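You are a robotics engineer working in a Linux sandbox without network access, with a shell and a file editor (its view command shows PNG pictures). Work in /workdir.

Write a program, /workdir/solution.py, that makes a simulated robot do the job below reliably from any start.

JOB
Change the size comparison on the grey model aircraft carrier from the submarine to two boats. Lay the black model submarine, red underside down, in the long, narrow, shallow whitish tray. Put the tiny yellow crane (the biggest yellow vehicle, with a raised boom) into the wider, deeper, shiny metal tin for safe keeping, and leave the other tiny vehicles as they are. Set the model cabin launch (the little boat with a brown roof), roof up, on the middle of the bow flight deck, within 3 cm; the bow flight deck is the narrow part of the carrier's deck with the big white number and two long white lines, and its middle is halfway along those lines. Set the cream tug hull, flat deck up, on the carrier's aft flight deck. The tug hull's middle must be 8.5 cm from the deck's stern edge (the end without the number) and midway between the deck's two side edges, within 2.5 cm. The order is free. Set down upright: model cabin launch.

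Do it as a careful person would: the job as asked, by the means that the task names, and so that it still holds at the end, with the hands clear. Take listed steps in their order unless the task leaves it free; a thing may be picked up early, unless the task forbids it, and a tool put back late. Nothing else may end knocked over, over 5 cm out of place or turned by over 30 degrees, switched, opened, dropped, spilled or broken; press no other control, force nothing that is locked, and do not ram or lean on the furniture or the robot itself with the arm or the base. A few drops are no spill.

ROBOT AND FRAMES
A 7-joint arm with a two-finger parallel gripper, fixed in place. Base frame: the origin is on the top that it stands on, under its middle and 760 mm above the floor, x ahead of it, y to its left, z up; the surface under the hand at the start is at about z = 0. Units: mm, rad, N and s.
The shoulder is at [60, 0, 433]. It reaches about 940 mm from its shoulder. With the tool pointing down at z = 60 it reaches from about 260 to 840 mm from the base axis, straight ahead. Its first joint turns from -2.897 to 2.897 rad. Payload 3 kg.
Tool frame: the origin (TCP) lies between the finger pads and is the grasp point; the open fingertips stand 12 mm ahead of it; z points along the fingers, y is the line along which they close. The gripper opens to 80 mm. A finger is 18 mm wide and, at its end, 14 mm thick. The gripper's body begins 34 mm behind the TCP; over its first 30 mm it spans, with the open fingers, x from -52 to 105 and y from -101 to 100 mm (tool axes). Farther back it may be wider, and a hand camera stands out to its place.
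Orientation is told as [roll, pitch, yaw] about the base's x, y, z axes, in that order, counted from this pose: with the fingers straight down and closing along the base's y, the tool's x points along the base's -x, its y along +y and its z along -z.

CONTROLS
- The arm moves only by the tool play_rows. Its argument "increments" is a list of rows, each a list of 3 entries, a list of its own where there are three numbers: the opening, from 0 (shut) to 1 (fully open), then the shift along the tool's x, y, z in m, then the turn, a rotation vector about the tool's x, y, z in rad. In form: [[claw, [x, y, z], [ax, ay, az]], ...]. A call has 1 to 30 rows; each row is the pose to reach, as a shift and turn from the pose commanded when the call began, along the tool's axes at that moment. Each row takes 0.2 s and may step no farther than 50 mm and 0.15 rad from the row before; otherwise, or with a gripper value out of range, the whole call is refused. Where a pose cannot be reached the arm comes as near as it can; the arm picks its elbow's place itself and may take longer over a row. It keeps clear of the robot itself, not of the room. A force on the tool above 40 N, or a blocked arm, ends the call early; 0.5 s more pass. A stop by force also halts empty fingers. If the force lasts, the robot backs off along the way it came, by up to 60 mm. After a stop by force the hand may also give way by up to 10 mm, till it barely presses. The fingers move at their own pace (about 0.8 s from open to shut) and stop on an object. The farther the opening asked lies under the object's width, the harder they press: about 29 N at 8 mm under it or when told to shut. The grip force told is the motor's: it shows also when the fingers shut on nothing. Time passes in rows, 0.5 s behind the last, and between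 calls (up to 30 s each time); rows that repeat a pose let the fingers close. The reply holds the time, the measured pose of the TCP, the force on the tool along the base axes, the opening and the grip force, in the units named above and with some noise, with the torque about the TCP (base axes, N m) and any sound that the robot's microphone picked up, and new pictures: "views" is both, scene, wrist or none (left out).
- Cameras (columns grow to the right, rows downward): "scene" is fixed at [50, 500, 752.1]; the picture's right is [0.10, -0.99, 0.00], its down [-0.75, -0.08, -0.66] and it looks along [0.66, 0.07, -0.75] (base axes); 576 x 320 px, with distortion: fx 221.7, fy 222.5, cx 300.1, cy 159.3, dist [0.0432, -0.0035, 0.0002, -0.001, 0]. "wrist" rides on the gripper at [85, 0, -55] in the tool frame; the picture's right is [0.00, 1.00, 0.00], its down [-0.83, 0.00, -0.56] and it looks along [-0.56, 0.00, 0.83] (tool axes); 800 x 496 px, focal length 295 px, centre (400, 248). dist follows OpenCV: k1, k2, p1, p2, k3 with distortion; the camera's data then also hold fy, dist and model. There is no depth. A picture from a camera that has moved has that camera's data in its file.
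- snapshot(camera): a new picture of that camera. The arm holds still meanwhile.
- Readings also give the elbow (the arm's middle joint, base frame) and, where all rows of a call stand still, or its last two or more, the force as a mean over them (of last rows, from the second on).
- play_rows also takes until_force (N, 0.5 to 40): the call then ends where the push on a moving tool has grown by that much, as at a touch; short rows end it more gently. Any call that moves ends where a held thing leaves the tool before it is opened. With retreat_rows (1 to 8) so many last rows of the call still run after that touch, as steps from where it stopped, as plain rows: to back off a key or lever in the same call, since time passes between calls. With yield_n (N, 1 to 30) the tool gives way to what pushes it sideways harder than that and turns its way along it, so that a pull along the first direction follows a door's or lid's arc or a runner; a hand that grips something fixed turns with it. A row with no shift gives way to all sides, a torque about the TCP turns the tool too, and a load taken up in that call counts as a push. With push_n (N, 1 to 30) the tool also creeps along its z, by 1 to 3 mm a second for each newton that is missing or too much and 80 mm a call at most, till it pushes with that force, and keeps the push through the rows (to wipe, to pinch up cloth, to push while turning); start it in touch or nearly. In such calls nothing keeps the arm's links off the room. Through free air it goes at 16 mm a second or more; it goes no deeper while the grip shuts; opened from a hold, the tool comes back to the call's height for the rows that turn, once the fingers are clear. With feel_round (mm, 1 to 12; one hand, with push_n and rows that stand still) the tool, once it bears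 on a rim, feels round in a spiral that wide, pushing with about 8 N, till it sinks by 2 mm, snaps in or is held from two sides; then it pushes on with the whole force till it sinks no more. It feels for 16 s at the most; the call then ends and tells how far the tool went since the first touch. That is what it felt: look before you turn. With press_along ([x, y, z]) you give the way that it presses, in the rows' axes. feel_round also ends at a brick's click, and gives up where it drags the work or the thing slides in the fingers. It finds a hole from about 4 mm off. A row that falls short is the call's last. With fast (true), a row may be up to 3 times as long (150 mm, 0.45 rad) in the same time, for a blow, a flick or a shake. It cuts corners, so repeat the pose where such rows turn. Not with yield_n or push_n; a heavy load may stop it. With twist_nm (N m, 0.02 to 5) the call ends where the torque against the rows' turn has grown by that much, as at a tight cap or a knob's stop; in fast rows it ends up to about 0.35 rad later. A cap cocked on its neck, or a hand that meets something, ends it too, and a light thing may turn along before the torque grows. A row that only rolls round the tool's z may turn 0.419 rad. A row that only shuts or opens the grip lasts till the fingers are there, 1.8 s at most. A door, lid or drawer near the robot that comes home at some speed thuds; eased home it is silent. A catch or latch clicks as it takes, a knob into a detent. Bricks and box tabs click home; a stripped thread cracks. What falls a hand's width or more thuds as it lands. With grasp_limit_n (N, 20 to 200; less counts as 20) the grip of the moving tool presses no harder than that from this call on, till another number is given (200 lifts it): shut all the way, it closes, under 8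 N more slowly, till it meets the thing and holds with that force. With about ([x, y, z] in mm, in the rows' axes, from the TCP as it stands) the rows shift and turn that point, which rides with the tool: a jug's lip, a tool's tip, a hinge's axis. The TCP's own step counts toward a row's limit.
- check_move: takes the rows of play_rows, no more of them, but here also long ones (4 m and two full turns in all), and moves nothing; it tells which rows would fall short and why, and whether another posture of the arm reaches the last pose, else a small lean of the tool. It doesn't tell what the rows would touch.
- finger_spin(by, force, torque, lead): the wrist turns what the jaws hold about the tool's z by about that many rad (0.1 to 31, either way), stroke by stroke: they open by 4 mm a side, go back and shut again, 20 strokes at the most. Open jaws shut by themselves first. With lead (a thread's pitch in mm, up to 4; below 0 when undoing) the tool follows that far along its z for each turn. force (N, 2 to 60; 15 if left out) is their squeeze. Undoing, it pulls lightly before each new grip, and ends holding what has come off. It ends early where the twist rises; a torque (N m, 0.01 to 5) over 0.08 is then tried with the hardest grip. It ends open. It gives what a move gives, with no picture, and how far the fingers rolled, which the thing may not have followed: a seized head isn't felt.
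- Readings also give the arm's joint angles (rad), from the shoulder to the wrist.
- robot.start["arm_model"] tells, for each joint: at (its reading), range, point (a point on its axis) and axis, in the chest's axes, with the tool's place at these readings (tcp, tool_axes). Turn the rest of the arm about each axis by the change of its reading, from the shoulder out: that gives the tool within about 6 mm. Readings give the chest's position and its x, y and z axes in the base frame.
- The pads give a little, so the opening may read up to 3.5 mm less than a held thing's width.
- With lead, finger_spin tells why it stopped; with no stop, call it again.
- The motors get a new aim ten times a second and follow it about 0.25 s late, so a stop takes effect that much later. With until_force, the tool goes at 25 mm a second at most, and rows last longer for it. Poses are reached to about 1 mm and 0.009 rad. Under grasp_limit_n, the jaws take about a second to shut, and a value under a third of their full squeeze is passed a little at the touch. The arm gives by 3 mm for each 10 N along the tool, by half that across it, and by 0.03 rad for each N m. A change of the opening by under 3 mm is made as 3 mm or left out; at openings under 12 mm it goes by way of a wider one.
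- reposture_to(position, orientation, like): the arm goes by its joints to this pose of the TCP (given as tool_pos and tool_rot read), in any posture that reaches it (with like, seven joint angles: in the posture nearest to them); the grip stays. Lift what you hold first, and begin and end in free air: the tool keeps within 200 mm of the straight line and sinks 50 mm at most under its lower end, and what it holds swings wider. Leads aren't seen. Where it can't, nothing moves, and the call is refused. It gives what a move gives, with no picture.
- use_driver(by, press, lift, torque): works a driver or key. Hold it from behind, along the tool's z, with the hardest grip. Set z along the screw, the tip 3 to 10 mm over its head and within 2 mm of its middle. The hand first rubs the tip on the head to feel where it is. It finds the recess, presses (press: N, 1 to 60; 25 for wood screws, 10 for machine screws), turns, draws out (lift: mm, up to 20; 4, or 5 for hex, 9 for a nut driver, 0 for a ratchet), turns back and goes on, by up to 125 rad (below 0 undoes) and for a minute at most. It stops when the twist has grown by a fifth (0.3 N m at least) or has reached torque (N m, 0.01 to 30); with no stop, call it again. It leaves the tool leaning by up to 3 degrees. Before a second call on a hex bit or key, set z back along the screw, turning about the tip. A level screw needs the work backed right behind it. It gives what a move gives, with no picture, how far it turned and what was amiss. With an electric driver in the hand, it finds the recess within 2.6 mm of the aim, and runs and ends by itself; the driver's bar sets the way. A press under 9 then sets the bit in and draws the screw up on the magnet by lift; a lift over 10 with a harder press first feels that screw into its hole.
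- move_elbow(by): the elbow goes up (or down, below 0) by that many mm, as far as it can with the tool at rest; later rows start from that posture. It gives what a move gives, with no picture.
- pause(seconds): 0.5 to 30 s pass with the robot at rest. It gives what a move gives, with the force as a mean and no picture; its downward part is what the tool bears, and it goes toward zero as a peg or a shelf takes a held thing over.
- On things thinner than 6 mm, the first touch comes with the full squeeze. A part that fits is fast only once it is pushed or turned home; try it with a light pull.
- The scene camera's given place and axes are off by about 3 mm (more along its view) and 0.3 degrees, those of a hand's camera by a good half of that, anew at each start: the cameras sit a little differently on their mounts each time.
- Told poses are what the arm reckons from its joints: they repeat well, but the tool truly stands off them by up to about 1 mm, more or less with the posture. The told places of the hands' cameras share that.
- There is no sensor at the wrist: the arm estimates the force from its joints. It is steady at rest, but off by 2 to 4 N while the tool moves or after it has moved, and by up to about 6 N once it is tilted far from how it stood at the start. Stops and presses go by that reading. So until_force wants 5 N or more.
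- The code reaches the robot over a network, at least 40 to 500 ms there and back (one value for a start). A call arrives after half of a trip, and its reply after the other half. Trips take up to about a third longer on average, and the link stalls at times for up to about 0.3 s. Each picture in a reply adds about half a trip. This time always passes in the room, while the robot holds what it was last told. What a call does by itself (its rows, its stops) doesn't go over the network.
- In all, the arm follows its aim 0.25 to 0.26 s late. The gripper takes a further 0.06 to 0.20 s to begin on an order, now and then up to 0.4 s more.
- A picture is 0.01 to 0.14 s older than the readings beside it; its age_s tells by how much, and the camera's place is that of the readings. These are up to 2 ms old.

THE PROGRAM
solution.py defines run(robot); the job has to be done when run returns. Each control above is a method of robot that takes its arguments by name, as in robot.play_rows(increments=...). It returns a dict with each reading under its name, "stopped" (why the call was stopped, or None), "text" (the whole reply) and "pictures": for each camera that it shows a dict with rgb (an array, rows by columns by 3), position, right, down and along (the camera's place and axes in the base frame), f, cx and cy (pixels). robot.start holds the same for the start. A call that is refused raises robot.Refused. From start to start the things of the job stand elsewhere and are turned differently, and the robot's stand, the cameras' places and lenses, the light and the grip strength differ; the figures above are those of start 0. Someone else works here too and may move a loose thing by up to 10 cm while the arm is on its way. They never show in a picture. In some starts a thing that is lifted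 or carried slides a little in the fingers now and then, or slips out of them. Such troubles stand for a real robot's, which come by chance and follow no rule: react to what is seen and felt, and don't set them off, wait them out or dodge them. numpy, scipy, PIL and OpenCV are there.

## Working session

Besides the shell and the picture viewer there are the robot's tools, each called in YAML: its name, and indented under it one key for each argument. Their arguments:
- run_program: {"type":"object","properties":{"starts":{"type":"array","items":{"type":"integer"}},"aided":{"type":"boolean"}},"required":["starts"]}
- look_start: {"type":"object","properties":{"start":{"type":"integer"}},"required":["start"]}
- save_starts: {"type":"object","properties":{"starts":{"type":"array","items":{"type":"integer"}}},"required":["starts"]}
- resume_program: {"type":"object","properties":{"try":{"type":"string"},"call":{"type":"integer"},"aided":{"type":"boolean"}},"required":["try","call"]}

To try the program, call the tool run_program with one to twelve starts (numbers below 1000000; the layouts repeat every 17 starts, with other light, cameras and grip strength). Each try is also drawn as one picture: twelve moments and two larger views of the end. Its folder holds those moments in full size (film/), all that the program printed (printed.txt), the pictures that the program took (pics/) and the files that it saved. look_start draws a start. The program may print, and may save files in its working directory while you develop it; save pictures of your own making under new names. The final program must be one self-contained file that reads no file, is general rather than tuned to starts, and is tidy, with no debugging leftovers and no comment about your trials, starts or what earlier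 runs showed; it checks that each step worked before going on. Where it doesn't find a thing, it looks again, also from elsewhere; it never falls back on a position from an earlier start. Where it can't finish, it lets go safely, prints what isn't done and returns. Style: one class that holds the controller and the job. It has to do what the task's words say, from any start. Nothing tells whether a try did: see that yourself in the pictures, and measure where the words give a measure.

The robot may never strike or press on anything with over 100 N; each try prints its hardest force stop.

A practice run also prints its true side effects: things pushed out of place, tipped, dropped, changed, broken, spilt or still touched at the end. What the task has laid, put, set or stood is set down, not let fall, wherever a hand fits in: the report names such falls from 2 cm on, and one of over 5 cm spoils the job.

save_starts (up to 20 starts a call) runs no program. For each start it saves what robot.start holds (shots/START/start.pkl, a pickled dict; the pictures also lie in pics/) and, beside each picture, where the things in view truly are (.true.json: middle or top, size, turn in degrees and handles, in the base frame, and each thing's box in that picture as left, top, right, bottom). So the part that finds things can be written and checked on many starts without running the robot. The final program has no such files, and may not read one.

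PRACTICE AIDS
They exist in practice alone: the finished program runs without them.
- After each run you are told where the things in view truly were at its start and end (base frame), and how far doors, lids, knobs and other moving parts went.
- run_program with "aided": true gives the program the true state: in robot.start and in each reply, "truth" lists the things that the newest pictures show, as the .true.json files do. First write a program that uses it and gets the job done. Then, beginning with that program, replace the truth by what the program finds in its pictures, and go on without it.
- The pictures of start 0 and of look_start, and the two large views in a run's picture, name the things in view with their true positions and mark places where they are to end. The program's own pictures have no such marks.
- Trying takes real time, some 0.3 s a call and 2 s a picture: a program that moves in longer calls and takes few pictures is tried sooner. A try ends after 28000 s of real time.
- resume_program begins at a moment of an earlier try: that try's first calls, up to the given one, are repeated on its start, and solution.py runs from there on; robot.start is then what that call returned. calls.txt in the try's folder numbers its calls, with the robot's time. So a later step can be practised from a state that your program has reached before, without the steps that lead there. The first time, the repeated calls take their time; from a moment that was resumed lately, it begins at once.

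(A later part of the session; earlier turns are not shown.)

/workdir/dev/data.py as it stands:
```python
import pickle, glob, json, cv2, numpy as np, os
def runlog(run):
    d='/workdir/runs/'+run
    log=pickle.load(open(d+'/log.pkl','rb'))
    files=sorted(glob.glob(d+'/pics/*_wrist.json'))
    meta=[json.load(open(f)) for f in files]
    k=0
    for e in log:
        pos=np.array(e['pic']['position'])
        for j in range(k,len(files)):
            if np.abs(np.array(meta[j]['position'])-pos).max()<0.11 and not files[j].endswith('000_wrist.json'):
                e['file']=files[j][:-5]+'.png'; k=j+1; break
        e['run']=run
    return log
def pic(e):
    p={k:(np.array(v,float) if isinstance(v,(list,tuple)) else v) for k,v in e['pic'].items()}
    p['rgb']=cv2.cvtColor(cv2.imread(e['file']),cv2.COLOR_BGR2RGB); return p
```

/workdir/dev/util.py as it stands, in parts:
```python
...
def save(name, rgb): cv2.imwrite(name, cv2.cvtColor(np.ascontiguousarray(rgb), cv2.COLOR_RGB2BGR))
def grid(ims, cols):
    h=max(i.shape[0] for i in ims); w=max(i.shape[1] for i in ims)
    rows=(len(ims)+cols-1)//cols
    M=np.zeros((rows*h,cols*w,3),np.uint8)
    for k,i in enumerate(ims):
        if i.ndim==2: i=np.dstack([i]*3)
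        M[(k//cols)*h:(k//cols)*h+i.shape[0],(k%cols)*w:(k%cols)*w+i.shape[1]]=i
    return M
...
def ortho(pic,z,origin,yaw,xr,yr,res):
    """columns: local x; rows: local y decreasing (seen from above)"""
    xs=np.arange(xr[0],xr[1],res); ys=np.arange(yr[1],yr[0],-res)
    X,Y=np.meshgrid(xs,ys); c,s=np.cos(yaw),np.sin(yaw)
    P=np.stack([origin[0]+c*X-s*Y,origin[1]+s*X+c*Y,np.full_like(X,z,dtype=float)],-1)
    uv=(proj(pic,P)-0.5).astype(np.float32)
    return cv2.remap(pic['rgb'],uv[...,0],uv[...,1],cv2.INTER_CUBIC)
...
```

run_program:
  starts: [21,23,24,26,27,28,29,30,33,15,14,18]
  aided: true

```text
start 21: the program ran to its end; ended at 176 s after 95 calls; force stops 0; side effects: none; picture: runs/007_start21/film.png
truly, at the start (base frame, mm): model submarine middle [619.0, 215.0, 99.0], turned -87.0 degrees; weighing tray top [301.0, 200.0, 1.0], turned -125.0 degrees; tiny crash crane middle [623.0, 388.0, 92.0], turned -90.0 degrees; offcut tin middle [223.0, 393.0, 14.0], turned 97.0 degrees; model cabin launch middle [389.0, 447.0, 16.0], turned -90.0 degrees; bow flight deck top [652.0, 580.0, 82.0], turned -90.0 degrees; tug hull middle [369.0, 591.0, 10.0], turned -85.0 degrees; aft flight deck top [638.0, 215.0, 82.0], turned -90.0 degrees; long light runner with a long branch middle [497.0, 186.0, 5.0], turned -90.0 degrees; stubby thick light offcut middle [490.0, 162.0, 5.0], turned -90.0 degrees; thin dark sprue rod middle [492.0, 185.0, 4.0], turned -90.0 degrees; thin dark sprue rod middle [497.0, 164.0, 4.0], turned -87.0 degrees; long light runner with a short branch middle [508.0, 180.0, 5.0], turned -90.0 degrees; short light pinned offcut middle [500.0, 200.0, 4.0], turned -90.0 degrees; dark T-shaped runner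 middle [521.0, 205.0, 5.0], turned -90.0 degrees; light runner with three pins middle [518.0, 155.0, 5.0], turned -90.0 degrees
truly, at the end (base frame, mm): model submarine middle [300.0, 199.0, 21.0], turned -125.0 degrees; weighing tray top [300.0, 201.0, 1.0], turned -125.0 degrees; tiny crash crane middle [222.0, 394.0, 14.0], turned 72.0 degrees; offcut tin middle [223.0, 393.0, 14.0], turned 97.0 degrees; model cabin launch middle [652.0, 580.0, 98.0], turned 51.0 degrees; bow flight deck top [652.0, 580.0, 82.0], turned -90.0 degrees; tug hull middle [636.0, 215.0, 92.0], turned -90.0 degrees; aft flight deck top [638.0, 215.0, 82.0], turned -90.0 degrees; tiny jet middle [190.0, 222.0, 4.0], turned -90.0 degrees; spare runner middle [190.0, 220.0, 2.0], turned -90.0 degrees; weighing tray middle [300.0, 201.0, 7.0], turned -125.0 degrees; cork sanding block middle [190.0, 50.0, 12.0], turned -82.0 degrees; sprue stub middle [501.0, 324.0, 2.0], turned -90.0 degrees; sprue corner middle [497.0, 262.0, 2.0], turned -90.0 degrees; tiny tow tractor middle [507.0, 355.0, 4.0], turned -90.0 degrees; tiny folded-wing radar plane middle [505.0, 403.0, 12.0], turned -90.0 degrees
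truly, parts that move: dial turns from 0 (shut) to 355 (open) degrees: 0 at the start, 0 to 0 on the way, 0 at the end; booklet cover turns from 0 (shut) to 180 (open) degrees: -0 at the start, -0 to -0 on the way, -0 at the end

start 23: the program ran to its end; ended at 132 s after 95 calls; force stops 0; side effects: none; picture: runs/007_start23/film.png
truly, at the start (base frame, mm): model submarine middle [619.0, 265.0, 99.0], turned -87.0 degrees; weighing tray top [310.0, 200.0, 1.0], turned -90.0 degrees; offcut tin middle [343.0, 457.0, 14.0], turned -110.0 degrees; model cabin launch middle [233.0, 551.0, 16.0], turned -90.0 degrees; bow flight deck top [652.0, 630.0, 82.0], turned -90.0 degrees; tug hull middle [371.0, 650.0, 10.0], turned -85.0 degrees; aft flight deck top [638.0, 265.0, 82.0], turned -90.0 degrees; dial middle [520.0, -160.0, 48.0], turned to 0.0 degrees (shut 0.0, open 355.0); kitchen timer middle [520.0, -160.0, 17.0], turned -90.0 degrees; plain light sprue rod middle [529.0, 190.0, 4.0], turned -90.0 degrees; booklet cover middle [464.0, 180.0, 3.0], turned to -0.0 degrees (shut 0.0, open 180.0); instruction booklet middle [464.0, 180.0, 1.0], turned -91.0 degrees; light runner with three pins middle [518.0, 205.0, 5.0], turned -90.0 degrees; stubby thick light offcut middle [490.0, 212.0, 5.0], turned -90.0 degrees; thin dark sprue rod middle [497.0, 214.0, 4.0], turned -87.0 degrees; long light runner with a short branch middle [508.0, 230.0, 5.0], turned -90.0 degrees
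truly, at the end (base frame, mm): model submarine middle [309.0, 200.0, 21.0], turned -90.0 degrees; weighing tray top [310.0, 200.0, 1.0], turned -90.0 degrees; tiny crash crane middle [344.0, 457.0, 14.0], turned 46.0 degrees; offcut tin middle [343.0, 457.0, 14.0], turned -110.0 degrees; model cabin launch middle [652.0, 629.0, 98.0], turned 50.0 degrees; bow flight deck top [652.0, 630.0, 82.0], turned -90.0 degrees; tug hull middle [637.0, 264.0, 92.0], turned -90.0 degrees; aft flight deck top [638.0, 265.0, 82.0], turned -90.0 degrees; tiny jet middle [190.0, 272.0, 4.0], turned -90.0 degrees; spare runner middle [190.0, 270.0, 2.0], turned -90.0 degrees; weighing tray middle [310.0, 200.0, 7.0], turned -90.0 degrees; sprue corner middle [497.0, 312.0, 2.0], turned -90.0 degrees; sprue stub middle [501.0, 374.0, 2.0], turned -90.0 degrees; short thin dark sprue rod middle [498.0, 277.0, 4.0], turned -90.0 degrees; tiny tow tractor middle [507.0, 405.0, 4.0], turned -90.0 degrees; sprue stub middle [514.0, 377.0, 2.0], turned -90.0 degrees
truly, parts that move: dial turns from 0 (shut) to 355 (open) degrees: 0 at the start, 0 to 0 on the way, 0 at the end; booklet cover turns from 0 (shut) to 180 (open) degrees: -0 at the start, -0 to -0 on the way, -0 at the end; turntable platter turns from 0 (shut) to 360 (open) degrees: -0 at the start, -0 to -0 on the way, -0 at the end; kitchen scale tare button slides from 0 (shut) to 2 (open) mm: -0 at the start, -0 to -0 on the way, -0 at the end

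start 24: the program ran to its end; ended at 172 s after 98 calls; force stops 0; side effects: none; picture: runs/007_start24/film.png
truly, at the start (base frame, mm): model submarine middle [619.0, 215.0, 99.0], turned -87.0 degrees; weighing tray top [290.0, 170.0, 1.0], turned -88.0 degrees; tiny crash crane middle [623.0, 388.0, 92.0], turned -90.0 degrees; offcut tin middle [207.0, 454.0, 14.0], turned -82.0 degrees; model cabin launch middle [456.0, 281.0, 16.0], turned -90.0 degrees; bow flight deck top [652.0, 580.0, 82.0], turned -90.0 degrees; tug hull middle [401.0, 545.0, 10.0], turned -85.0 degrees; aft flight deck top [638.0, 215.0, 82.0], turned -90.0 degrees; booklet cover middle [464.0, 130.0, 3.0], turned to -0.0 degrees (shut 0.0, open 180.0); stubby thick light offcut middle [490.0, 162.0, 5.0], turned -90.0 degrees; thin dark sprue rod middle [497.0, 164.0, 4.0], turned -87.0 degrees; light runner with three pins middle [518.0, 155.0, 5.0], turned -90.0 degrees; plain light sprue rod middle [529.0, 141.0, 4.0], turned -90.0 degrees; long light runner with a short branch middle [508.0, 180.0, 5.0], turned -90.0 degrees; long light runner with a long branch middle [497.0, 186.0, 5.0], turned -90.0 degrees; thin dark sprue rod middle [492.0, 185.0, 4.0], turned -90.0 degrees
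truly, at the end (base frame, mm): model submarine middle [290.0, 170.0, 21.0], turned -88.0 degrees; weighing tray top [290.0, 170.0, 1.0], turned -88.0 degrees; tiny crash crane middle [208.0, 453.0, 14.0], turned 73.0 degrees; offcut tin middle [207.0, 454.0, 14.0], turned -82.0 degrees; model cabin launch middle [653.0, 578.0, 98.0], turned -129.0 degrees; bow flight deck top [652.0, 580.0, 82.0], turned -90.0 degrees; tug hull middle [637.0, 213.0, 92.0], turned -90.0 degrees; aft flight deck top [638.0, 215.0, 82.0], turned -90.0 degrees; tiny jet middle [190.0, 222.0, 4.0], turned -90.0 degrees; spare runner middle [190.0, 220.0, 2.0], turned -90.0 degrees; weighing tray middle [290.0, 170.0, 7.0], turned -88.0 degrees; tiny folded-wing radar plane middle [505.0, 403.0, 12.0], turned -90.0 degrees; sprue stub middle [501.0, 324.0, 2.0], turned -90.0 degrees; tiny tow tractor middle [507.0, 355.0, 4.0], turned -90.0 degrees; tiny narrow delta jet middle [497.0, 436.0, 9.0], turned -90.0 degrees; sprue stub middle [508.0, 365.0, 2.0], turned -90.0 degrees
truly, parts that move: booklet cover turns from 0 (shut) to 180 (open) degrees: -0 at the start, -0 to -0 on the way, -0 at the end; dial turns from 0 (shut) to 355 (open) degrees: 0 at the start, 0 to 0 on the way, 0 at the end

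start 26: the program ran to its end; ended at 137 s after 97 calls; force stops 0; side effects: none; picture: runs/007_start26/film.png
truly, at the start (base frame, mm): model submarine middle [619.0, 265.0, 99.0], turned -87.0 degrees; weighing tray top [265.0, 287.0, 1.0], turned -90.0 degrees; tiny crash crane middle [623.0, 438.0, 92.0], turned -90.0 degrees; offcut tin middle [376.0, 374.0, 14.0], turned -63.0 degrees; model cabin launch middle [456.0, 505.0, 16.0], turned -90.0 degrees; bow flight deck top [652.0, 630.0, 82.0], turned -90.0 degrees; tug hull middle [384.0, 697.0, 10.0], turned -85.0 degrees; aft flight deck top [638.0, 265.0, 82.0], turned -90.0 degrees; tiny jet middle [190.0, 272.0, 4.0], turned -90.0 degrees; spare runner middle [190.0, 270.0, 2.0], turned -90.0 degrees; weighing tray middle [265.0, 287.0, 7.0], turned -90.0 degrees; frigate hull middle [180.0, 690.0, 9.0], turned -93.0 degrees; cork sanding block middle [190.0, 100.0, 12.0], turned -82.0 degrees
truly, at the end (base frame, mm): model submarine middle [264.0, 287.0, 21.0], turned -90.0 degrees; weighing tray top [265.0, 287.0, 1.0], turned -90.0 degrees; tiny crash crane middle [376.0, 374.0, 14.0], turned -43.0 degrees; offcut tin middle [376.0, 374.0, 14.0], turned -63.0 degrees; model cabin launch middle [653.0, 628.0, 98.0], turned -49.0 degrees; bow flight deck top [651.0, 630.0, 82.0], turned -90.0 degrees; tug hull middle [637.0, 266.0, 92.0], turned -90.0 degrees; aft flight deck top [638.0, 265.0, 82.0], turned -90.0 degrees; weighing tray middle [265.0, 287.0, 7.0], turned -90.0 degrees; tiny jet middle [190.0, 272.0, 4.0], turned -90.0 degrees; spare runner middle [190.0, 270.0, 2.0], turned -90.0 degrees; sprue corner middle [497.0, 312.0, 2.0], turned -90.0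 degrees; sprue stub middle [501.0, 374.0, 2.0], turned -90.0 degrees; tiny tow tractor middle [507.0, 405.0, 4.0], turned -90.0 degrees; short thin dark sprue rod middle [498.0, 277.0, 4.0], turned -90.0 degrees; sprue stub middle [514.0, 377.0, 2.0], turned -90.0 degrees
truly, parts that move: booklet cover turns from 0 (shut) to 180 (open) degrees: -0 at the start, -0 to -0 on the way, -0 at the end; dial turns from 0 (shut) to 355 (open) degrees: 0 at the start, 0 to 0 on the way, 0 at the end; kitchen scale tare button slides from 0 (shut) to 2 (open) mm: -0 at the start, -0 to -0 on the way, -0 at the end

start 27: the program ran to its end; ended at 148 s after 94 calls; force stops 0; side effects: none; picture: runs/007_start27/film.png
truly, at the start (base frame, mm): model submarine middle [619.0, 265.0, 99.0], turned -87.0 degrees; weighing tray top [317.0, 205.0, 1.0], turned 83.0 degrees; tiny crash crane middle [623.0, 438.0, 92.0], turned -90.0 degrees; offcut tin middle [253.0, 411.0, 14.0], turned 100.0 degrees; model cabin launch middle [216.0, 546.0, 16.0], turned -90.0 degrees; bow flight deck top [652.0, 630.0, 82.0], turned -90.0 degrees; tug hull middle [331.0, 642.0, 10.0], turned -85.0 degrees; aft flight deck top [638.0, 265.0, 82.0], turned -90.0 degrees; booklet cover middle [464.0, 180.0, 3.0], turned to -0.0 degrees (shut 0.0, open 180.0); instruction booklet middle [464.0, 180.0, 1.0], turned -91.0 degrees; stubby thick light offcut middle [490.0, 212.0, 5.0], turned -90.0 degrees; thin dark sprue rod middle [497.0, 214.0, 4.0], turned -87.0 degrees; light runner with three pins middle [518.0, 205.0, 5.0], turned -90.0 degrees; plain light sprue rod middle [529.0, 190.0, 4.0], turned -90.0 degrees; long light runner with a short branch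 middle [508.0, 230.0, 5.0], turned -90.0 degrees; thin dark sprue rod middle [492.0, 235.0, 4.0], turned -90.0 degrees
truly, at the end (base frame, mm): model submarine middle [318.0, 205.0, 21.0], turned -97.0 degrees; weighing tray top [318.0, 205.0, 1.0], turned 83.0 degrees; tiny crash crane middle [252.0, 411.0, 14.0], turned -59.0 degrees; offcut tin middle [253.0, 411.0, 14.0], turned 100.0 degrees; model cabin launch middle [653.0, 628.0, 98.0], turned 50.0 degrees; bow flight deck top [652.0, 630.0, 82.0], turned -90.0 degrees; tug hull middle [637.0, 264.0, 92.0], turned -90.0 degrees; aft flight deck top [638.0, 265.0, 82.0], turned -90.0 degrees; tiny jet middle [190.0, 272.0, 4.0], turned -90.0 degrees; spare runner middle [190.0, 270.0, 2.0], turned -90.0 degrees; weighing tray middle [318.0, 205.0, 7.0], turned 83.0 degrees; cork sanding block middle [190.0, 100.0, 12.0], turned -82.0 degrees; sprue corner middle [497.0, 312.0, 2.0], turned -90.0 degrees; short thin dark sprue rod middle [498.0, 277.0, 4.0], turned -90.0 degrees; sprue stub middle [501.0, 374.0, 2.0], turned -90.0 degrees; thin dark sprue rod middle [492.0, 235.0, 4.0], turned -90.0 degrees
truly, parts that move: booklet cover turns from 0 (shut) to 180 (open) degrees: -0 at the start, -0 to -0 on the way, -0 at the end; dial turns from 0 (shut) to 355 (open) degrees: 0 at the start, 0 to 0 on the way, 0 at the end; kitchen scale tare button slides from 0 (shut) to 2 (open) mm: -0 at the start, -0 to -0 on the way, -0 at the end; turntable platter turns from 0 (shut) to 360 (open) degrees: -0 at the start, -0 to -0 on the way, -0 at the end

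start 28: the program ran to its end; ended at 150 s after 96 calls; force stops 0; side effects: none; picture: runs/007_start28/film.png
truly, at the start (base frame, mm): model submarine middle [619.0, 215.0, 99.0], turned -87.0 degrees; weighing tray top [326.0, 235.0, 1.0], turned 90.0 degrees; tiny crash crane middle [623.0, 388.0, 92.0], turned -90.0 degrees; offcut tin middle [389.0, 461.0, 14.0], turned -12.0 degrees; model cabin launch middle [429.0, 291.0, 16.0], turned -90.0 degrees; bow flight deck top [652.0, 580.0, 82.0], turned -90.0 degrees; tug hull middle [427.0, 704.0, 10.0], turned -85.0 degrees; aft flight deck top [638.0, 215.0, 82.0], turned -90.0 degrees; dark T-shaped runner middle [521.0, 205.0, 5.0], turned -90.0 degrees; short light pinned offcut middle [500.0, 200.0, 4.0], turned -90.0 degrees; short thin dark sprue rod middle [498.0, 227.0, 4.0], turned -90.0 degrees; thick dark runner with an end pin middle [531.0, 188.0, 5.0], turned -90.0 degrees; long light runner with a long branch middle [497.0, 186.0, 5.0], turned -90.0 degrees; long light runner with a short branch middle [508.0, 180.0, 5.0], turned -90.0 degrees; thin dark sprue rod middle [492.0, 185.0, 4.0], turned -90.0 degrees; thin dark sprue rod middle [497.0, 164.0, 4.0], turned -87.0 degrees
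truly, at the end (base frame, mm): model submarine middle [326.0, 235.0, 21.0], turned -90.0 degrees; weighing tray top [325.0, 235.0, 1.0], turned 90.0 degrees; tiny crash crane middle [389.0, 462.0, 14.0], turned -37.0 degrees; offcut tin middle [389.0, 461.0, 14.0], turned -12.0 degrees; model cabin launch middle [652.0, 581.0, 98.0], turned 51.0 degrees; bow flight deck top [652.0, 580.0, 82.0], turned -90.0 degrees; tug hull middle [637.0, 215.0, 92.0], turned -90.0 degrees; aft flight deck top [638.0, 215.0, 82.0], turned -90.0 degrees; weighing tray middle [325.0, 235.0, 7.0], turned 90.0 degrees; tiny folded-wing radar plane middle [505.0, 403.0, 12.0], turned -90.0 degrees; tiny narrow delta jet middle [497.0, 436.0, 9.0], turned -90.0 degrees; tiny tow tractor middle [507.0, 355.0, 4.0], turned -90.0 degrees; sprue stub middle [501.0, 324.0, 2.0], turned -90.0 degrees; sprue stub middle [508.0, 365.0, 2.0], turned -90.0 degrees; tiny short-winged fighter middle [498.0, 474.0, 8.0], turned -90.0 degrees; sprue stub middle [514.0, 327.0, 2.0], turned -90.0 degrees
truly, parts that move: dial turns from 0 (shut) to 355 (open) degrees: 0 at the start, 0 to 0 on the way, 0 at the end; booklet cover turns from 0 (shut) to 180 (open) degrees: -0 at the start, -0 to -0 on the way, -0 at the end; turntable switch slides from 0 (shut) to 10 (open) mm: 0 at the start, 0 to 0 on the way, 0 at the end; kitchen scale tare button slides from 0 (shut) to 2 (open) mm: -0 at the start, -0 to -0 on the way, -0 at the end

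start 29: the program ran to its end; ended at 161 s after 95 calls; force stops 0; side effects: none; picture: runs/007_start29/film.png
truly, at the start (base frame, mm): model submarine middle [619.0, 215.0, 99.0], turned -87.0 degrees; weighing tray top [310.0, 150.0, 1.0], turned -90.0 degrees; tiny crash crane middle [623.0, 388.0, 92.0], turned -90.0 degrees; offcut tin middle [387.0, 528.0, 14.0], turned -8.0 degrees; model cabin launch middle [215.0, 434.0, 16.0], turned -90.0 degrees; bow flight deck top [652.0, 580.0, 82.0], turned -90.0 degrees; tug hull middle [366.0, 684.0, 10.0], turned -85.0 degrees; aft flight deck top [638.0, 215.0, 82.0], turned -90.0 degrees; tiny tow tractor middle [623.0, 444.0, 87.0], turned -90.0 degrees; tiny tow tractor middle [639.0, 438.0, 87.0], turned -90.0 degrees; tiny wide-winged bomber middle [548.0, 420.0, 28.0], turned -90.0 degrees; tiny folded-wing radar plane middle [505.0, 403.0, 12.0], turned -90.0 degrees; tiny fire truck middle [626.0, 472.0, 89.0], turned -90.0 degrees; ship nameplate middle [566.0, 407.0, 26.0], turned -90.0 degrees; model aircraft carrier middle [636.0, 404.0, 96.0], turned -90.0 degrees; tiny narrow delta jet middle [497.0, 436.0, 9.0], turned -90.0 degrees
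truly, at the end (base frame, mm): model submarine middle [310.0, 150.0, 21.0], turned -90.0 degrees; weighing tray top [310.0, 150.0, 1.0], turned -90.0 degrees; tiny crash crane middle [386.0, 527.0, 14.0], turned -33.0 degrees; offcut tin middle [387.0, 528.0, 14.0], turned -8.0 degrees; model cabin launch middle [652.0, 578.0, 98.0], turned 50.0 degrees; bow flight deck top [652.0, 580.0, 82.0], turned -90.0 degrees; tiny folded-wing radar plane middle [505.0, 403.0, 12.0], turned -90.0 degrees; tiny narrow delta jet middle [497.0, 436.0, 9.0], turned -90.0 degrees; tiny tow tractor middle [507.0, 355.0, 4.0], turned -90.0 degrees; sprue stub middle [501.0, 324.0, 2.0], turned -90.0 degrees; sprue stub middle [508.0, 365.0, 2.0], turned -90.0 degrees; tiny jet middle [190.0, 222.0, 4.0], turned -90.0 degrees; spare runner middle [190.0, 220.0, 2.0], turned -90.0 degrees; sprue stub middle [514.0, 327.0, 2.0], turned -90.0 degrees; tiny short-winged fighter middle [498.0, 474.0, 8.0], turned -90.0 degrees; sprue corner middle [497.0, 262.0, 2.0], turned -90.0 degrees
truly, parts that move: dial turns from 0 (shut) to 355 (open) degrees: 0 at the start, 0 to 0 on the way, 0 at the end; booklet cover turns from 0 (shut) to 180 (open) degrees: -0 at the start, -0 to -0 on the way, -0 at the end; kitchen scale tare button slides from 0 (shut) to 2 (open) mm: -0 at the start, -0 to -0 on the way, -0 at the end

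start 30: the program ran to its end; ended at 167 s after 102 calls; force stops 0; side effects: none; picture: runs/007_start30/film.png
truly, at the start (base frame, mm): model submarine middle [555.0, -321.0, 99.0], turned -132.0 degrees; weighing tray top [328.0, -99.0, 1.0], turned 49.0 degrees; tiny crash crane middle [680.0, -201.0, 92.0], turned -135.0 degrees; offcut tin middle [486.0, 96.0, 14.0], turned -31.0 degrees; model cabin launch middle [482.0, -81.0, 16.0], turned -135.0 degrees; bow flight deck top [836.0, -86.0, 82.0], turned -135.0 degrees; tug hull middle [730.0, 159.0, 10.0], turned -130.0 degrees; aft flight deck top [568.0, -334.0, 82.0], turned -135.0 degrees; frigate hull middle [544.0, 290.0, 9.0], turned -138.0 degrees; destroyer hull middle [601.0, 248.0, 9.0], turned -123.0 degrees; kitchen scale tare button middle [784.0, 312.0, 19.0], slid to -0.0 (shut 0.0, open 2.0); blue detail brush middle [724.0, 434.0, 3.0], turned -138.0 degrees; red paint brush middle [759.0, 413.0, 3.0], turned -131.0 degrees
truly, at the end (base frame, mm): model submarine middle [328.0, -101.0, 21.0], turned 49.0 degrees; weighing tray top [328.0, -99.0, 1.0], turned 49.0 degrees; tiny crash crane middle [487.0, 96.0, 14.0], turned -56.0 degrees; offcut tin middle [486.0, 96.0, 14.0], turned -31.0 degrees; model cabin launch middle [834.0, -86.0, 98.0], turned -135.0 degrees; bow flight deck top [834.0, -85.0, 82.0], turned -135.0 degrees; tug hull middle [566.0, -333.0, 92.0], turned -135.0 degrees; aft flight deck top [568.0, -335.0, 82.0], turned -135.0 degrees; weighing tray middle [328.0, -99.0, 7.0], turned 49.0 degrees; tiny jet middle [256.0, -13.0, 4.0], turned -135.0 degrees; spare runner middle [255.0, -14.0, 2.0], turned -135.0 degrees; tiny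 folded-wing radar plane middle [607.0, -107.0, 12.0], turned -135.0 degrees; tiny narrow delta jet middle [624.0, -78.0, 9.0], turned -135.0 degrees; sprue stub middle [548.0, -161.0, 2.0], turned -135.0 degrees; tiny tow tractor middle [574.0, -142.0, 4.0], turned -135.0 degrees; sprue stub middle [582.0, -136.0, 2.0], turned -135.0 degrees
truly, parts that move: kitchen scale tare button slides from 0 (shut) to 2 (open) mm: -0 at the start, -0 to -0 on the way, -0 at the end; booklet cover turns from 0 (shut) to 180 (open) degrees: -0 at the start, -0 to -0 on the way, -0 at the end; turntable platter turns from 0 (shut) to 360 (open) degrees: -0 at the start, -0 to -0 on the way, -0 at the end

start 33: the program ran to its end; ended at 149 s after 97 calls; force stops 0; side effects: none; picture: runs/007_start33/film.png
truly, at the start (base frame, mm): model submarine middle [619.0, 265.0, 99.0], turned -87.0 degrees; weighing tray top [306.0, 257.0, 1.0], turned -81.0 degrees; tiny crash crane middle [623.0, 438.0, 92.0], turned -90.0 degrees; offcut tin middle [364.0, 475.0, 14.0], turned -169.0 degrees; model cabin launch middle [373.0, 262.0, 16.0], turned -90.0 degrees; bow flight deck top [652.0, 630.0, 82.0], turned -90.0 degrees; tug hull middle [373.0, 752.0, 10.0], turned -85.0 degrees; aft flight deck top [638.0, 265.0, 82.0], turned -90.0 degrees; booklet cover middle [464.0, 180.0, 3.0], turned to -0.0 degrees (shut 0.0, open 180.0); stubby thick light offcut middle [490.0, 212.0, 5.0], turned -90.0 degrees; plain light sprue rod middle [529.0, 190.0, 4.0], turned -90.0 degrees; light runner with three pins middle [518.0, 205.0, 5.0], turned -90.0 degrees; thin dark sprue rod middle [497.0, 214.0, 4.0], turned -87.0 degrees; long light runner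 with a short branch middle [508.0, 230.0, 5.0], turned -90.0 degrees; thin dark sprue rod middle [492.0, 235.0, 4.0], turned -90.0 degrees; long light runner with a long branch middle [497.0, 236.0, 5.0], turned -90.0 degrees
truly, at the end (base frame, mm): model submarine middle [306.0, 257.0, 21.0], turned -81.0 degrees; weighing tray top [306.0, 257.0, 1.0], turned -81.0 degrees; tiny crash crane middle [364.0, 475.0, 14.0], turned -14.0 degrees; offcut tin middle [364.0, 475.0, 14.0], turned -169.0 degrees; model cabin launch middle [653.0, 629.0, 98.0], turned 130.0 degrees; bow flight deck top [652.0, 630.0, 82.0], turned -90.0 degrees; tug hull middle [637.0, 264.0, 92.0], turned -90.0 degrees; aft flight deck top [638.0, 265.0, 82.0], turned -90.0 degrees; weighing tray middle [306.0, 257.0, 7.0], turned -81.0 degrees; tiny jet middle [190.0, 272.0, 4.0], turned -90.0 degrees; spare runner middle [190.0, 270.0, 2.0], turned -90.0 degrees; sprue stub middle [501.0, 374.0, 2.0], turned -90.0 degrees; tiny folded-wing radar plane middle [505.0, 453.0, 12.0], turned -90.0 degrees; tiny tow tractor middle [507.0, 405.0, 4.0], turned -90.0 degrees; sprue stub middle [508.0, 415.0, 2.0], turned -90.0 degrees; tiny narrow delta jet middle [497.0, 486.0, 9.0], turned -90.0 degrees
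truly, parts that move: booklet cover turns from 0 (shut) to 180 (open) degrees: -0 at the start, -0 to -0 on the way, -0 at the end; dial turns from 0 (shut) to 355 (open) degrees: 0 at the start, 0 to 0 on the way, 0 at the end; kitchen scale tare button slides from 0 (shut) to 2 (open) mm: -0 at the start, -0 to -0 on the way, -0 at the end

start 15: the program ran to its end; ended at 134 s after 96 calls; force stops 0; side effects: none; picture: runs/007_start15/film.png
truly, at the start (base frame, mm): model submarine middle [619.0, 215.0, 99.0], turned -87.0 degrees; weighing tray top [272.0, 226.0, 1.0], turned 94.0 degrees; tiny crash crane middle [623.0, 388.0, 92.0], turned -90.0 degrees; offcut tin middle [306.0, 446.0, 14.0], turned 174.0 degrees; model cabin launch middle [215.0, 326.0, 16.0], turned -90.0 degrees; bow flight deck top [652.0, 580.0, 82.0], turned -90.0 degrees; tug hull middle [377.0, 697.0, 10.0], turned -85.0 degrees; aft flight deck top [638.0, 215.0, 82.0], turned -90.0 degrees; booklet cover middle [464.0, 130.0, 3.0], turned to -0.0 degrees (shut 0.0, open 180.0); instruction booklet middle [464.0, 130.0, 1.0], turned -91.0 degrees; stubby thick light offcut middle [490.0, 162.0, 5.0], turned -90.0 degrees; plain light sprue rod middle [529.0, 140.0, 4.0], turned -90.0 degrees; thin dark sprue rod middle [497.0, 164.0, 4.0], turned -87.0 degrees; light runner with three pins middle [518.0, 155.0, 5.0], turned -90.0 degrees; thin dark sprue rod middle [492.0, 185.0, 4.0], turned -90.0 degrees; long light runner with a short branch middle [508.0, 180.0, 5.0], turned -90.0 degrees
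truly, at the end (base frame, mm): model submarine middle [272.0, 226.0, 21.0], turned -86.0 degrees; weighing tray top [272.0, 226.0, 1.0], turned 94.0 degrees; tiny crash crane middle [306.0, 446.0, 14.0], turned -31.0 degrees; offcut tin middle [306.0, 446.0, 14.0], turned 174.0 degrees; model cabin launch middle [652.0, 571.0, 98.0], turned 50.0 degrees; bow flight deck top [652.0, 580.0, 82.0], turned -90.0 degrees; tug hull middle [637.0, 213.0, 92.0], turned -90.0 degrees; aft flight deck top [638.0, 215.0, 82.0], turned -90.0 degrees; weighing tray middle [272.0, 226.0, 7.0], turned 94.0 degrees; tiny jet middle [190.0, 222.0, 4.0], turned -90.0 degrees; spare runner middle [190.0, 220.0, 2.0], turned -90.0 degrees; tiny folded-wing radar plane middle [505.0, 403.0, 12.0], turned -90.0 degrees; tiny narrow delta jet middle [497.0, 436.0, 9.0], turned -90.0 degrees; sprue stub middle [501.0, 324.0, 2.0], turned -90.0 degrees; tiny tow tractor middle [507.0, 355.0, 4.0], turned -90.0 degrees; sprue stub middle [508.0, 365.0, 2.0], turned -90.0 degrees
truly, parts that move: booklet cover turns from 0 (shut) to 180 (open) degrees: -0 at the start, -0 to -0 on the way, -0 at the end; dial turns from 0 (shut) to 355 (open) degrees: 0 at the start, 0 to 0 on the way, 0 at the end; kitchen scale tare button slides from 0 (shut) to 2 (open) mm: -0 at the start, -0 to -0 on the way, -0 at the end

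start 14: the program ran to its end; ended at 134 s after 94 calls; force stops 0; side effects: none; picture: runs/007_start14/film.png
truly, at the start (base frame, mm): model submarine middle [619.0, 215.0, 99.0], turned -87.0 degrees; weighing tray top [301.0, 212.0, 1.0], turned 61.0 degrees; offcut tin middle [248.0, 403.0, 14.0], turned 11.0 degrees; model cabin launch middle [441.0, 495.0, 16.0], turned -90.0 degrees; bow flight deck top [652.0, 580.0, 82.0], turned -90.0 degrees; tug hull middle [447.0, 625.0, 10.0], turned -85.0 degrees; aft flight deck top [638.0, 215.0, 82.0], turned -90.0 degrees; plain light sprue rod middle [529.0, 140.0, 4.0], turned -90.0 degrees; dial middle [520.0, -210.0, 48.0], turned to 0.0 degrees (shut 0.0, open 355.0); light runner with three pins middle [518.0, 155.0, 5.0], turned -90.0 degrees; booklet cover middle [464.0, 130.0, 3.0], turned to -0.0 degrees (shut 0.0, open 180.0); instruction booklet middle [464.0, 130.0, 1.0], turned -91.0 degrees; stubby thick light offcut middle [490.0, 162.0, 5.0], turned -90.0 degrees; thin dark sprue rod middle [497.0, 164.0, 4.0], turned -87.0 degrees; kitchen timer middle [520.0, -210.0, 17.0], turned -90.0 degrees; long light runner with a short branch middle [508.0, 180.0, 5.0], turned -90.0 degrees
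truly, at the end (base frame, mm): model submarine middle [300.0, 212.0, 21.0], turned -120.0 degrees; weighing tray top [301.0, 212.0, 1.0], turned 61.0 degrees; tiny crash crane middle [248.0, 402.0, 14.0], turned -14.0 degrees; offcut tin middle [248.0, 403.0, 14.0], turned 11.0 degrees; model cabin launch middle [652.0, 579.0, 98.0], turned 49.0 degrees; bow flight deck top [652.0, 580.0, 82.0], turned -90.0 degrees; tug hull middle [637.0, 213.0, 92.0], turned -90.0 degrees; aft flight deck top [638.0, 215.0, 82.0], turned -90.0 degrees; tiny jet middle [190.0, 222.0, 4.0], turned -90.0 degrees; spare runner middle [190.0, 220.0, 2.0], turned -90.0 degrees; weighing tray middle [301.0, 212.0, 7.0], turned 61.0 degrees; sprue stub middle [501.0, 324.0, 2.0], turned -90.0 degrees; tiny tow tractor middle [507.0, 355.0, 4.0], turned -90.0 degrees; sprue corner middle [497.0, 262.0, 2.0], turned -90.0 degrees; tiny folded-wing radar plane middle [505.0, 403.0, 12.0], turned -90.0 degrees; sprue stub middle [508.0, 365.0, 2.0], turned -90.0 degrees
truly, parts that move: dial turns from 0 (shut) to 355 (open) degrees: 0 at the start, 0 to 0 on the way, 0 at the end; booklet cover turns from 0 (shut) to 180 (open) degrees: -0 at the start, -0 to -0 on the way, -0 at the end

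start 18: the program ran to its end; ended at 154 s after 97 calls; force stops 0; side effects: none; picture: runs/007_start18/film.png
truly, at the start (base frame, mm): model submarine middle [619.0, 165.0, 99.0], turned -87.0 degrees; weighing tray top [320.0, 162.0, 1.0], turned 87.0 degrees; tiny crash crane middle [623.0, 338.0, 92.0], turned -90.0 degrees; offcut tin middle [389.0, 455.0, 14.0], turned -88.0 degrees; model cabin launch middle [238.0, 159.0, 16.0], turned -90.0 degrees; bow flight deck top [652.0, 530.0, 82.0], turned -90.0 degrees; tug hull middle [355.0, 587.0, 10.0], turned -85.0 degrees; aft flight deck top [638.0, 165.0, 82.0], turned -90.0 degrees; tiny folded-wing radar plane middle [505.0, 353.0, 12.0], turned -90.0 degrees; tiny narrow delta jet middle [497.0, 386.0, 9.0], turned -90.0 degrees; weighing tray middle [320.0, 162.0, 7.0], turned 87.0 degrees; tiny short-winged fighter middle [498.0, 424.0, 8.0], turned -90.0 degrees; aircraft sprue middle [524.0, 406.0, 18.0], turned -90.0 degrees; tiny wide-winged bomber middle [548.0, 370.0, 28.0], turned -90.0 degrees; tiny wide delta jet middle [500.0, 460.0, 8.0], turned -90.0 degrees; dark runner with a side branch middle [512.0, 405.0, 2.0], turned -90.0 degrees
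truly, at the end (base frame, mm): model submarine middle [320.0, 162.0, 21.0], turned -93.0 degrees; weighing tray top [319.0, 162.0, 1.0], turned 87.0 degrees; tiny crash crane middle [388.0, 456.0, 14.0], turned -68.0 degrees; offcut tin middle [389.0, 455.0, 14.0], turned -88.0 degrees; model cabin launch middle [651.0, 528.0, 98.0], turned 90.0 degrees; bow flight deck top [652.0, 530.0, 82.0], turned -90.0 degrees; tug hull middle [637.0, 164.0, 92.0], turned -90.0 degrees; aft flight deck top [638.0, 165.0, 82.0], turned -90.0 degrees; tiny folded-wing radar plane middle [505.0, 353.0, 12.0], turned -90.0 degrees; tiny narrow delta jet middle [497.0, 386.0, 9.0], turned -90.0 degrees; weighing tray middle [319.0, 162.0, 7.0], turned 87.0 degrees; tiny tow tractor middle [507.0, 305.0, 4.0], turned -90.0 degrees; sprue stub middle [508.0, 315.0, 2.0], turned -90.0 degrees; tiny short-winged fighter middle [498.0, 424.0, 8.0], turned -90.0 degrees; sprue stub middle [501.0, 274.0, 2.0], turned -90.0 degrees; aircraft sprue middle [524.0, 406.0, 18.0], turned -90.0 degrees
truly, parts that move: dial turns from 0 (shut) to 355 (open) degrees: 0 at the start, 0 to 0 on the way, 0 at the end; booklet cover turns from 0 (shut) to 180 (open) degrees: -0 at the start, -0 to -0 on the way, -0 at the end; kitchen scale tare button slides from 0 (shut) to 2 (open) mm: -0 at the start, -0 to -0 on the way, -0 at the end
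```

```bash
cd /workdir; for d in runs/007_*; do echo == $d; grep -E 'TRUTH|TROUBLE|ODD|STOP|SHORT|plan .* 0 ' $d/say.txt | cut -c1-130; grep -E 'inhand (closed|set)' $d/say.txt | sed 's/\[ */[/' | awk '{printf "%s%s%s t%s w%s%s", $4,","$5,","$6,$(NF-7),$(NF-5), (NR%2? " -> ":" | ")}'; echo; done
```

```text
== runs/007_start14
[6.,-0.2,-1. t0 w17.4 -> [5.6,-0.5,-1.1] t0 w17.4 | [1.4,0.3,4.4] t0 w6.5 -> [0.6,-0.3,4.7] t1 w6.5 | [2.1,-0.4,-0.5] t1 w18.5 -> [2.1,0.3,0.4] t1 w18.5 | [0.,-0.4,5. t0 w34.6 -> [0.6,-0.1,4.4] t0 w34.6 | 
== runs/007_start15
 124.6 STOPPED stopped in row 10: the force on the tool changed by as much as was asked; the commanded pose now lies on the row's 
[6.1,0.,0.2] t0 w17.3 -> [6.5,0.,-0.1] t0 w17.3 | [-0.,0.4,4.7] t0 w6.5 -> [0.6,-0.3,4.6] t0 w6.5 | [2.,0.1,-1. t1 w18.5 -> [2.,-0.1,-1. t1 w18.5 | [1.,0.,4.6] t0 w34.9 -> [1.7,0.3,4.8] t0 w34.9 | 
== runs/007_start18
 116.0 STOPPED stopped in row 9: the force on the tool changed by as much as was asked; the commanded pose now lies on the row's l
[6.,0.9,-1. t0 w17.5 -> [5.8,0.4,-1.9] t0 w17.5 | [2.2,0.3,4.6] t0 w6.5 -> [2.,-0.5,4.1] t0 w6.5 | [2.2,3.5,11.3] t0 w19.4 -> [3.1,4.,16. t1 w19.0 | [0.2,0.3,5.2] t0 w34.8 -> [-0.2,0.3,5.2] t0 w34.8 | 
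== runs/007_start21
[6.1,0.9,-1.1] t1 w17.4 -> [7.,0.9,-1.1] t2 w17.4 | [0.9,0.1,4.7] t0 w6.5 -> [-0.5,0.9,4.2] t0 w6.5 | [1.3,1.,-0.2] t0 w18.4 -> [1.9,-1.2,0.8] t0 w18.4 | [-0.2,1.1,4.3] t0 w34.6 -> [-0.7,-0.,4.8] t0 w34.6 | 
== runs/007_start23
[5.8,0.1,-0.8] t0 w17.5 -> [6.1,-0.3,-0.4] t0 w17.5 | [1.,-0.2,4.4] t0 w6.5 -> [0.9,0.1,5. t0 w6.5 | [1.2,0.,1.6] t1 w18.5 -> [0.8,0.2,1.7] t1 w18.5 | [-1.3,-0.2,4.7] t0 w34.7 -> [-0.4,0.3,5.1] t0 w34.7 | 
== runs/007_start24
  44.5 STOPPED stopped in row 9: the force on the tool changed by as much as was asked; the commanded pose now lies on the row's l
[6.1,0.1,-0.6] t0 w17.4 -> [5.6,0.4,2.5] t0 w17.0 | [0.8,-0.,4.7] t0 w6.3 -> [1.7,-0.2,4.3] t0 w6.7 | [-1.9,0.,-0.4] t0 w18.9 -> [-2.4,0.3,0.3] t5 w18.5 | [0.5,-0.6,5. t0 w34.8 -> [0.2,0.5,4.6] t0 w34.8 | 
== runs/007_start26
  36.1 STOPPED stopped in row 9: the force on the tool changed by as much as was asked; the commanded pose now lies on the row's l
  66.9 STOPPED stopped in row 10: the force on the tool changed by as much as was asked; the commanded pose now lies on the row's 
 125.8 STOPPED stopped in row 9: the force on the tool changed by as much as was asked; the commanded pose now lies on the row's l
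[6.,-0.3,-0.1] t0 w17.4 -> [6.3,-0.3,5.7] t0 w16.8 | [0.8,-0.2,4.4] t1 w6.6 -> [1.1,-0.,5.4] t1 w6.6 | [-7.,3.2,11.8] t0 w19.2 -> [-7.8,3.6,12.3] t0 w19.2 | [0.5,-0.5,5.7] t0 w34.8 -> [-0.3,0.2,5.6] t9 w34.5 | 
== runs/007_start27
[6.2,-0.3,-0.6] t0 w17.5 -> [6.,-0.7,-0.6] t0 w17.5 | [1.3,-0.1,4.5] t0 w6.5 -> [1.1,0.8,4.7] t0 w6.5 | [1.5,-0.2,1.8] t1 w18.5 -> [1.6,0.8,2. t0 w18.5 | [0.1,0.1,5.1] t0 w34.8 -> [0.4,0.,4.9] t0 w34.8 | 
== runs/007_start28
[6.6,0.7,-1.3] t3 w17.6 -> [6.4,0.7,-1. t3 w17.6 | [1.4,0.1,4.2] t0 w6.6 -> [1.5,0.9,3.3] t0 w6.6 | [1.5,0.1,0.3] t0 w18.7 -> [2.1,-0.3,1.3] t0 w18.7 | [-12.8,0.7,7.3] t0 w35.1 -> [-13.7,-0.2,7.6] t0 w35.1 | 
== runs/007_start29
[6.,0.,0.1] t0 w17.3 -> [6.2,0.2,0.2] t0 w17.3 | [0.9,0.7,4.3] t0 w6.5 -> [1.1,0.8,3.7] t0 w6.5 | [2.,-0.1,-0.1] t0 w18.5 -> [1.7,0.4,0. t0 w18.5 | [-0.2,-0.,4.7] t0 w34.7 -> [-0.,-0.3,4.7] t0 w34.7 | 
== runs/007_start30
  25.0    TRUTH moved model submarine [555.0, -321.0, 99.0] -132.0 -> [607.0, -261.0, 99.0] -132.0 1 tcp [558.4, -316.2, 130.5]
  97.4 STOPPED stopped in row 9: the force on the tool changed by as much as was asked; the commanded pose now lies on the row's l
 155.7 STOPPED stopped in row 9: the force on the tool changed by as much as was asked; the commanded pose now lies on the row's l
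[13.1,-1.1,9.1] t7 w17.4 -> [14.4,-1.2,10.1] t7 w17.4 | [1.,-0.2,4.1] t1 w6.4 -> [0.8,-0.1,10.8] t1 w3.9 | [1.6,-0.1,-1.1] t0 w18.5 -> [2.,0.3,-0.9] t1 w18.5 | [0.2,-0.4,4.3] t0 w34.7 -> [0.6,-0.5,7.7] t2 w34.7 | 
== runs/007_start33
[6.3,-0.3,-0.1] t0 w17.4 -> [6.,0.3,-0.3] t0 w17.4 | [0.3,0.3,4.7] t0 w6.5 -> [0.6,-0.2,4. t0 w6.5 | [-8.,-4.,12.5] t0 w19.2 -> [-9.9,-2.6,15.3] t1 w19.0 | [-10.7,-0.8,9.4] t0 w34.8 -> [-10.8,0.2,9.4] t0 w34.8 | 
```

```bash
cd /workdir/dev; cat >> data.py <<'EOF'
RUNS=sorted(os.path.basename(os.path.dirname(f)) for f in glob.glob('/workdir/runs/00[5-9]_*/log.pkl')+glob.glob('/workdir/runs/0[1-9]*/log.pkl'))
NAMES = {'submarine': 'model submarine', 'crane': 'tiny crash crane', 'launch': 'model cabin launch', 'tug': 'tug hull', 'tray': 'weighing tray', 'tin': 'offcut tin'}
def tz(a):
    c,s=np.cos(a),np.sin(a); return np.array([[c,-s,0],[s,c,0],[0,0,1.]])
def true_place(T,name):
    if name == 'carrier':
        t = T['aft flight deck/top']; yaw = np.radians(t['yaw'] + 180)
        return np.r_[np.array(t['top'])+tz(yaw)@[189, 2, 0], yaw]
    if name == 'tray':
        t = T['weighing tray/top']; return np.r_[t['top'][:2], 0, np.radians(t['yaw'])]
    t = T[NAMES[name]]
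    yaw = np.radians(t['yaw'] + {'submarine': 180, 'tug': 180, 'crane': 180 + 27}.get(name, 0))
    return np.r_[t['centre'][:2], t['foot_top_z'][0], yaw]
EOF
python3 -c "
from data import *; from util import *
ims=[]
for run in ['006_start0','007_start21','007_start23','007_start27','007_start30','006_start3']:
    L=runlog(run)
    for tag,key,z in [('look_tray','tray',14),('after_submarine','tray',14),('look_tin','tin',28)]:
        e=[e for e in L if e['tag']==tag][-1]; p=pic(e); t=true_place(e['truth'],key)
        im=ortho(p,z,t,t[3],(-105,105),(-52,52),0.4)
        a,b=(90,28) if key=='tray' else (65,45)
        for x in np.arange(-a+10,a-9,10):
            for y in (-b,b): cv2.circle(im,(int(round((x+105)/.4)),int(round((52-y)/.4))),1,(255,0,0),-1)
        for y in np.arange(-b+8,b-7,10):
            for x in (-a,a): cv2.circle(im,(int(round((x+105)/.4)),int(round((52-y)/.4))),1,(255,0,0),-1)
        ims.append(im)
save('/tmp/a.png',grid(ims,3))
"
```

```text
(no output)
```

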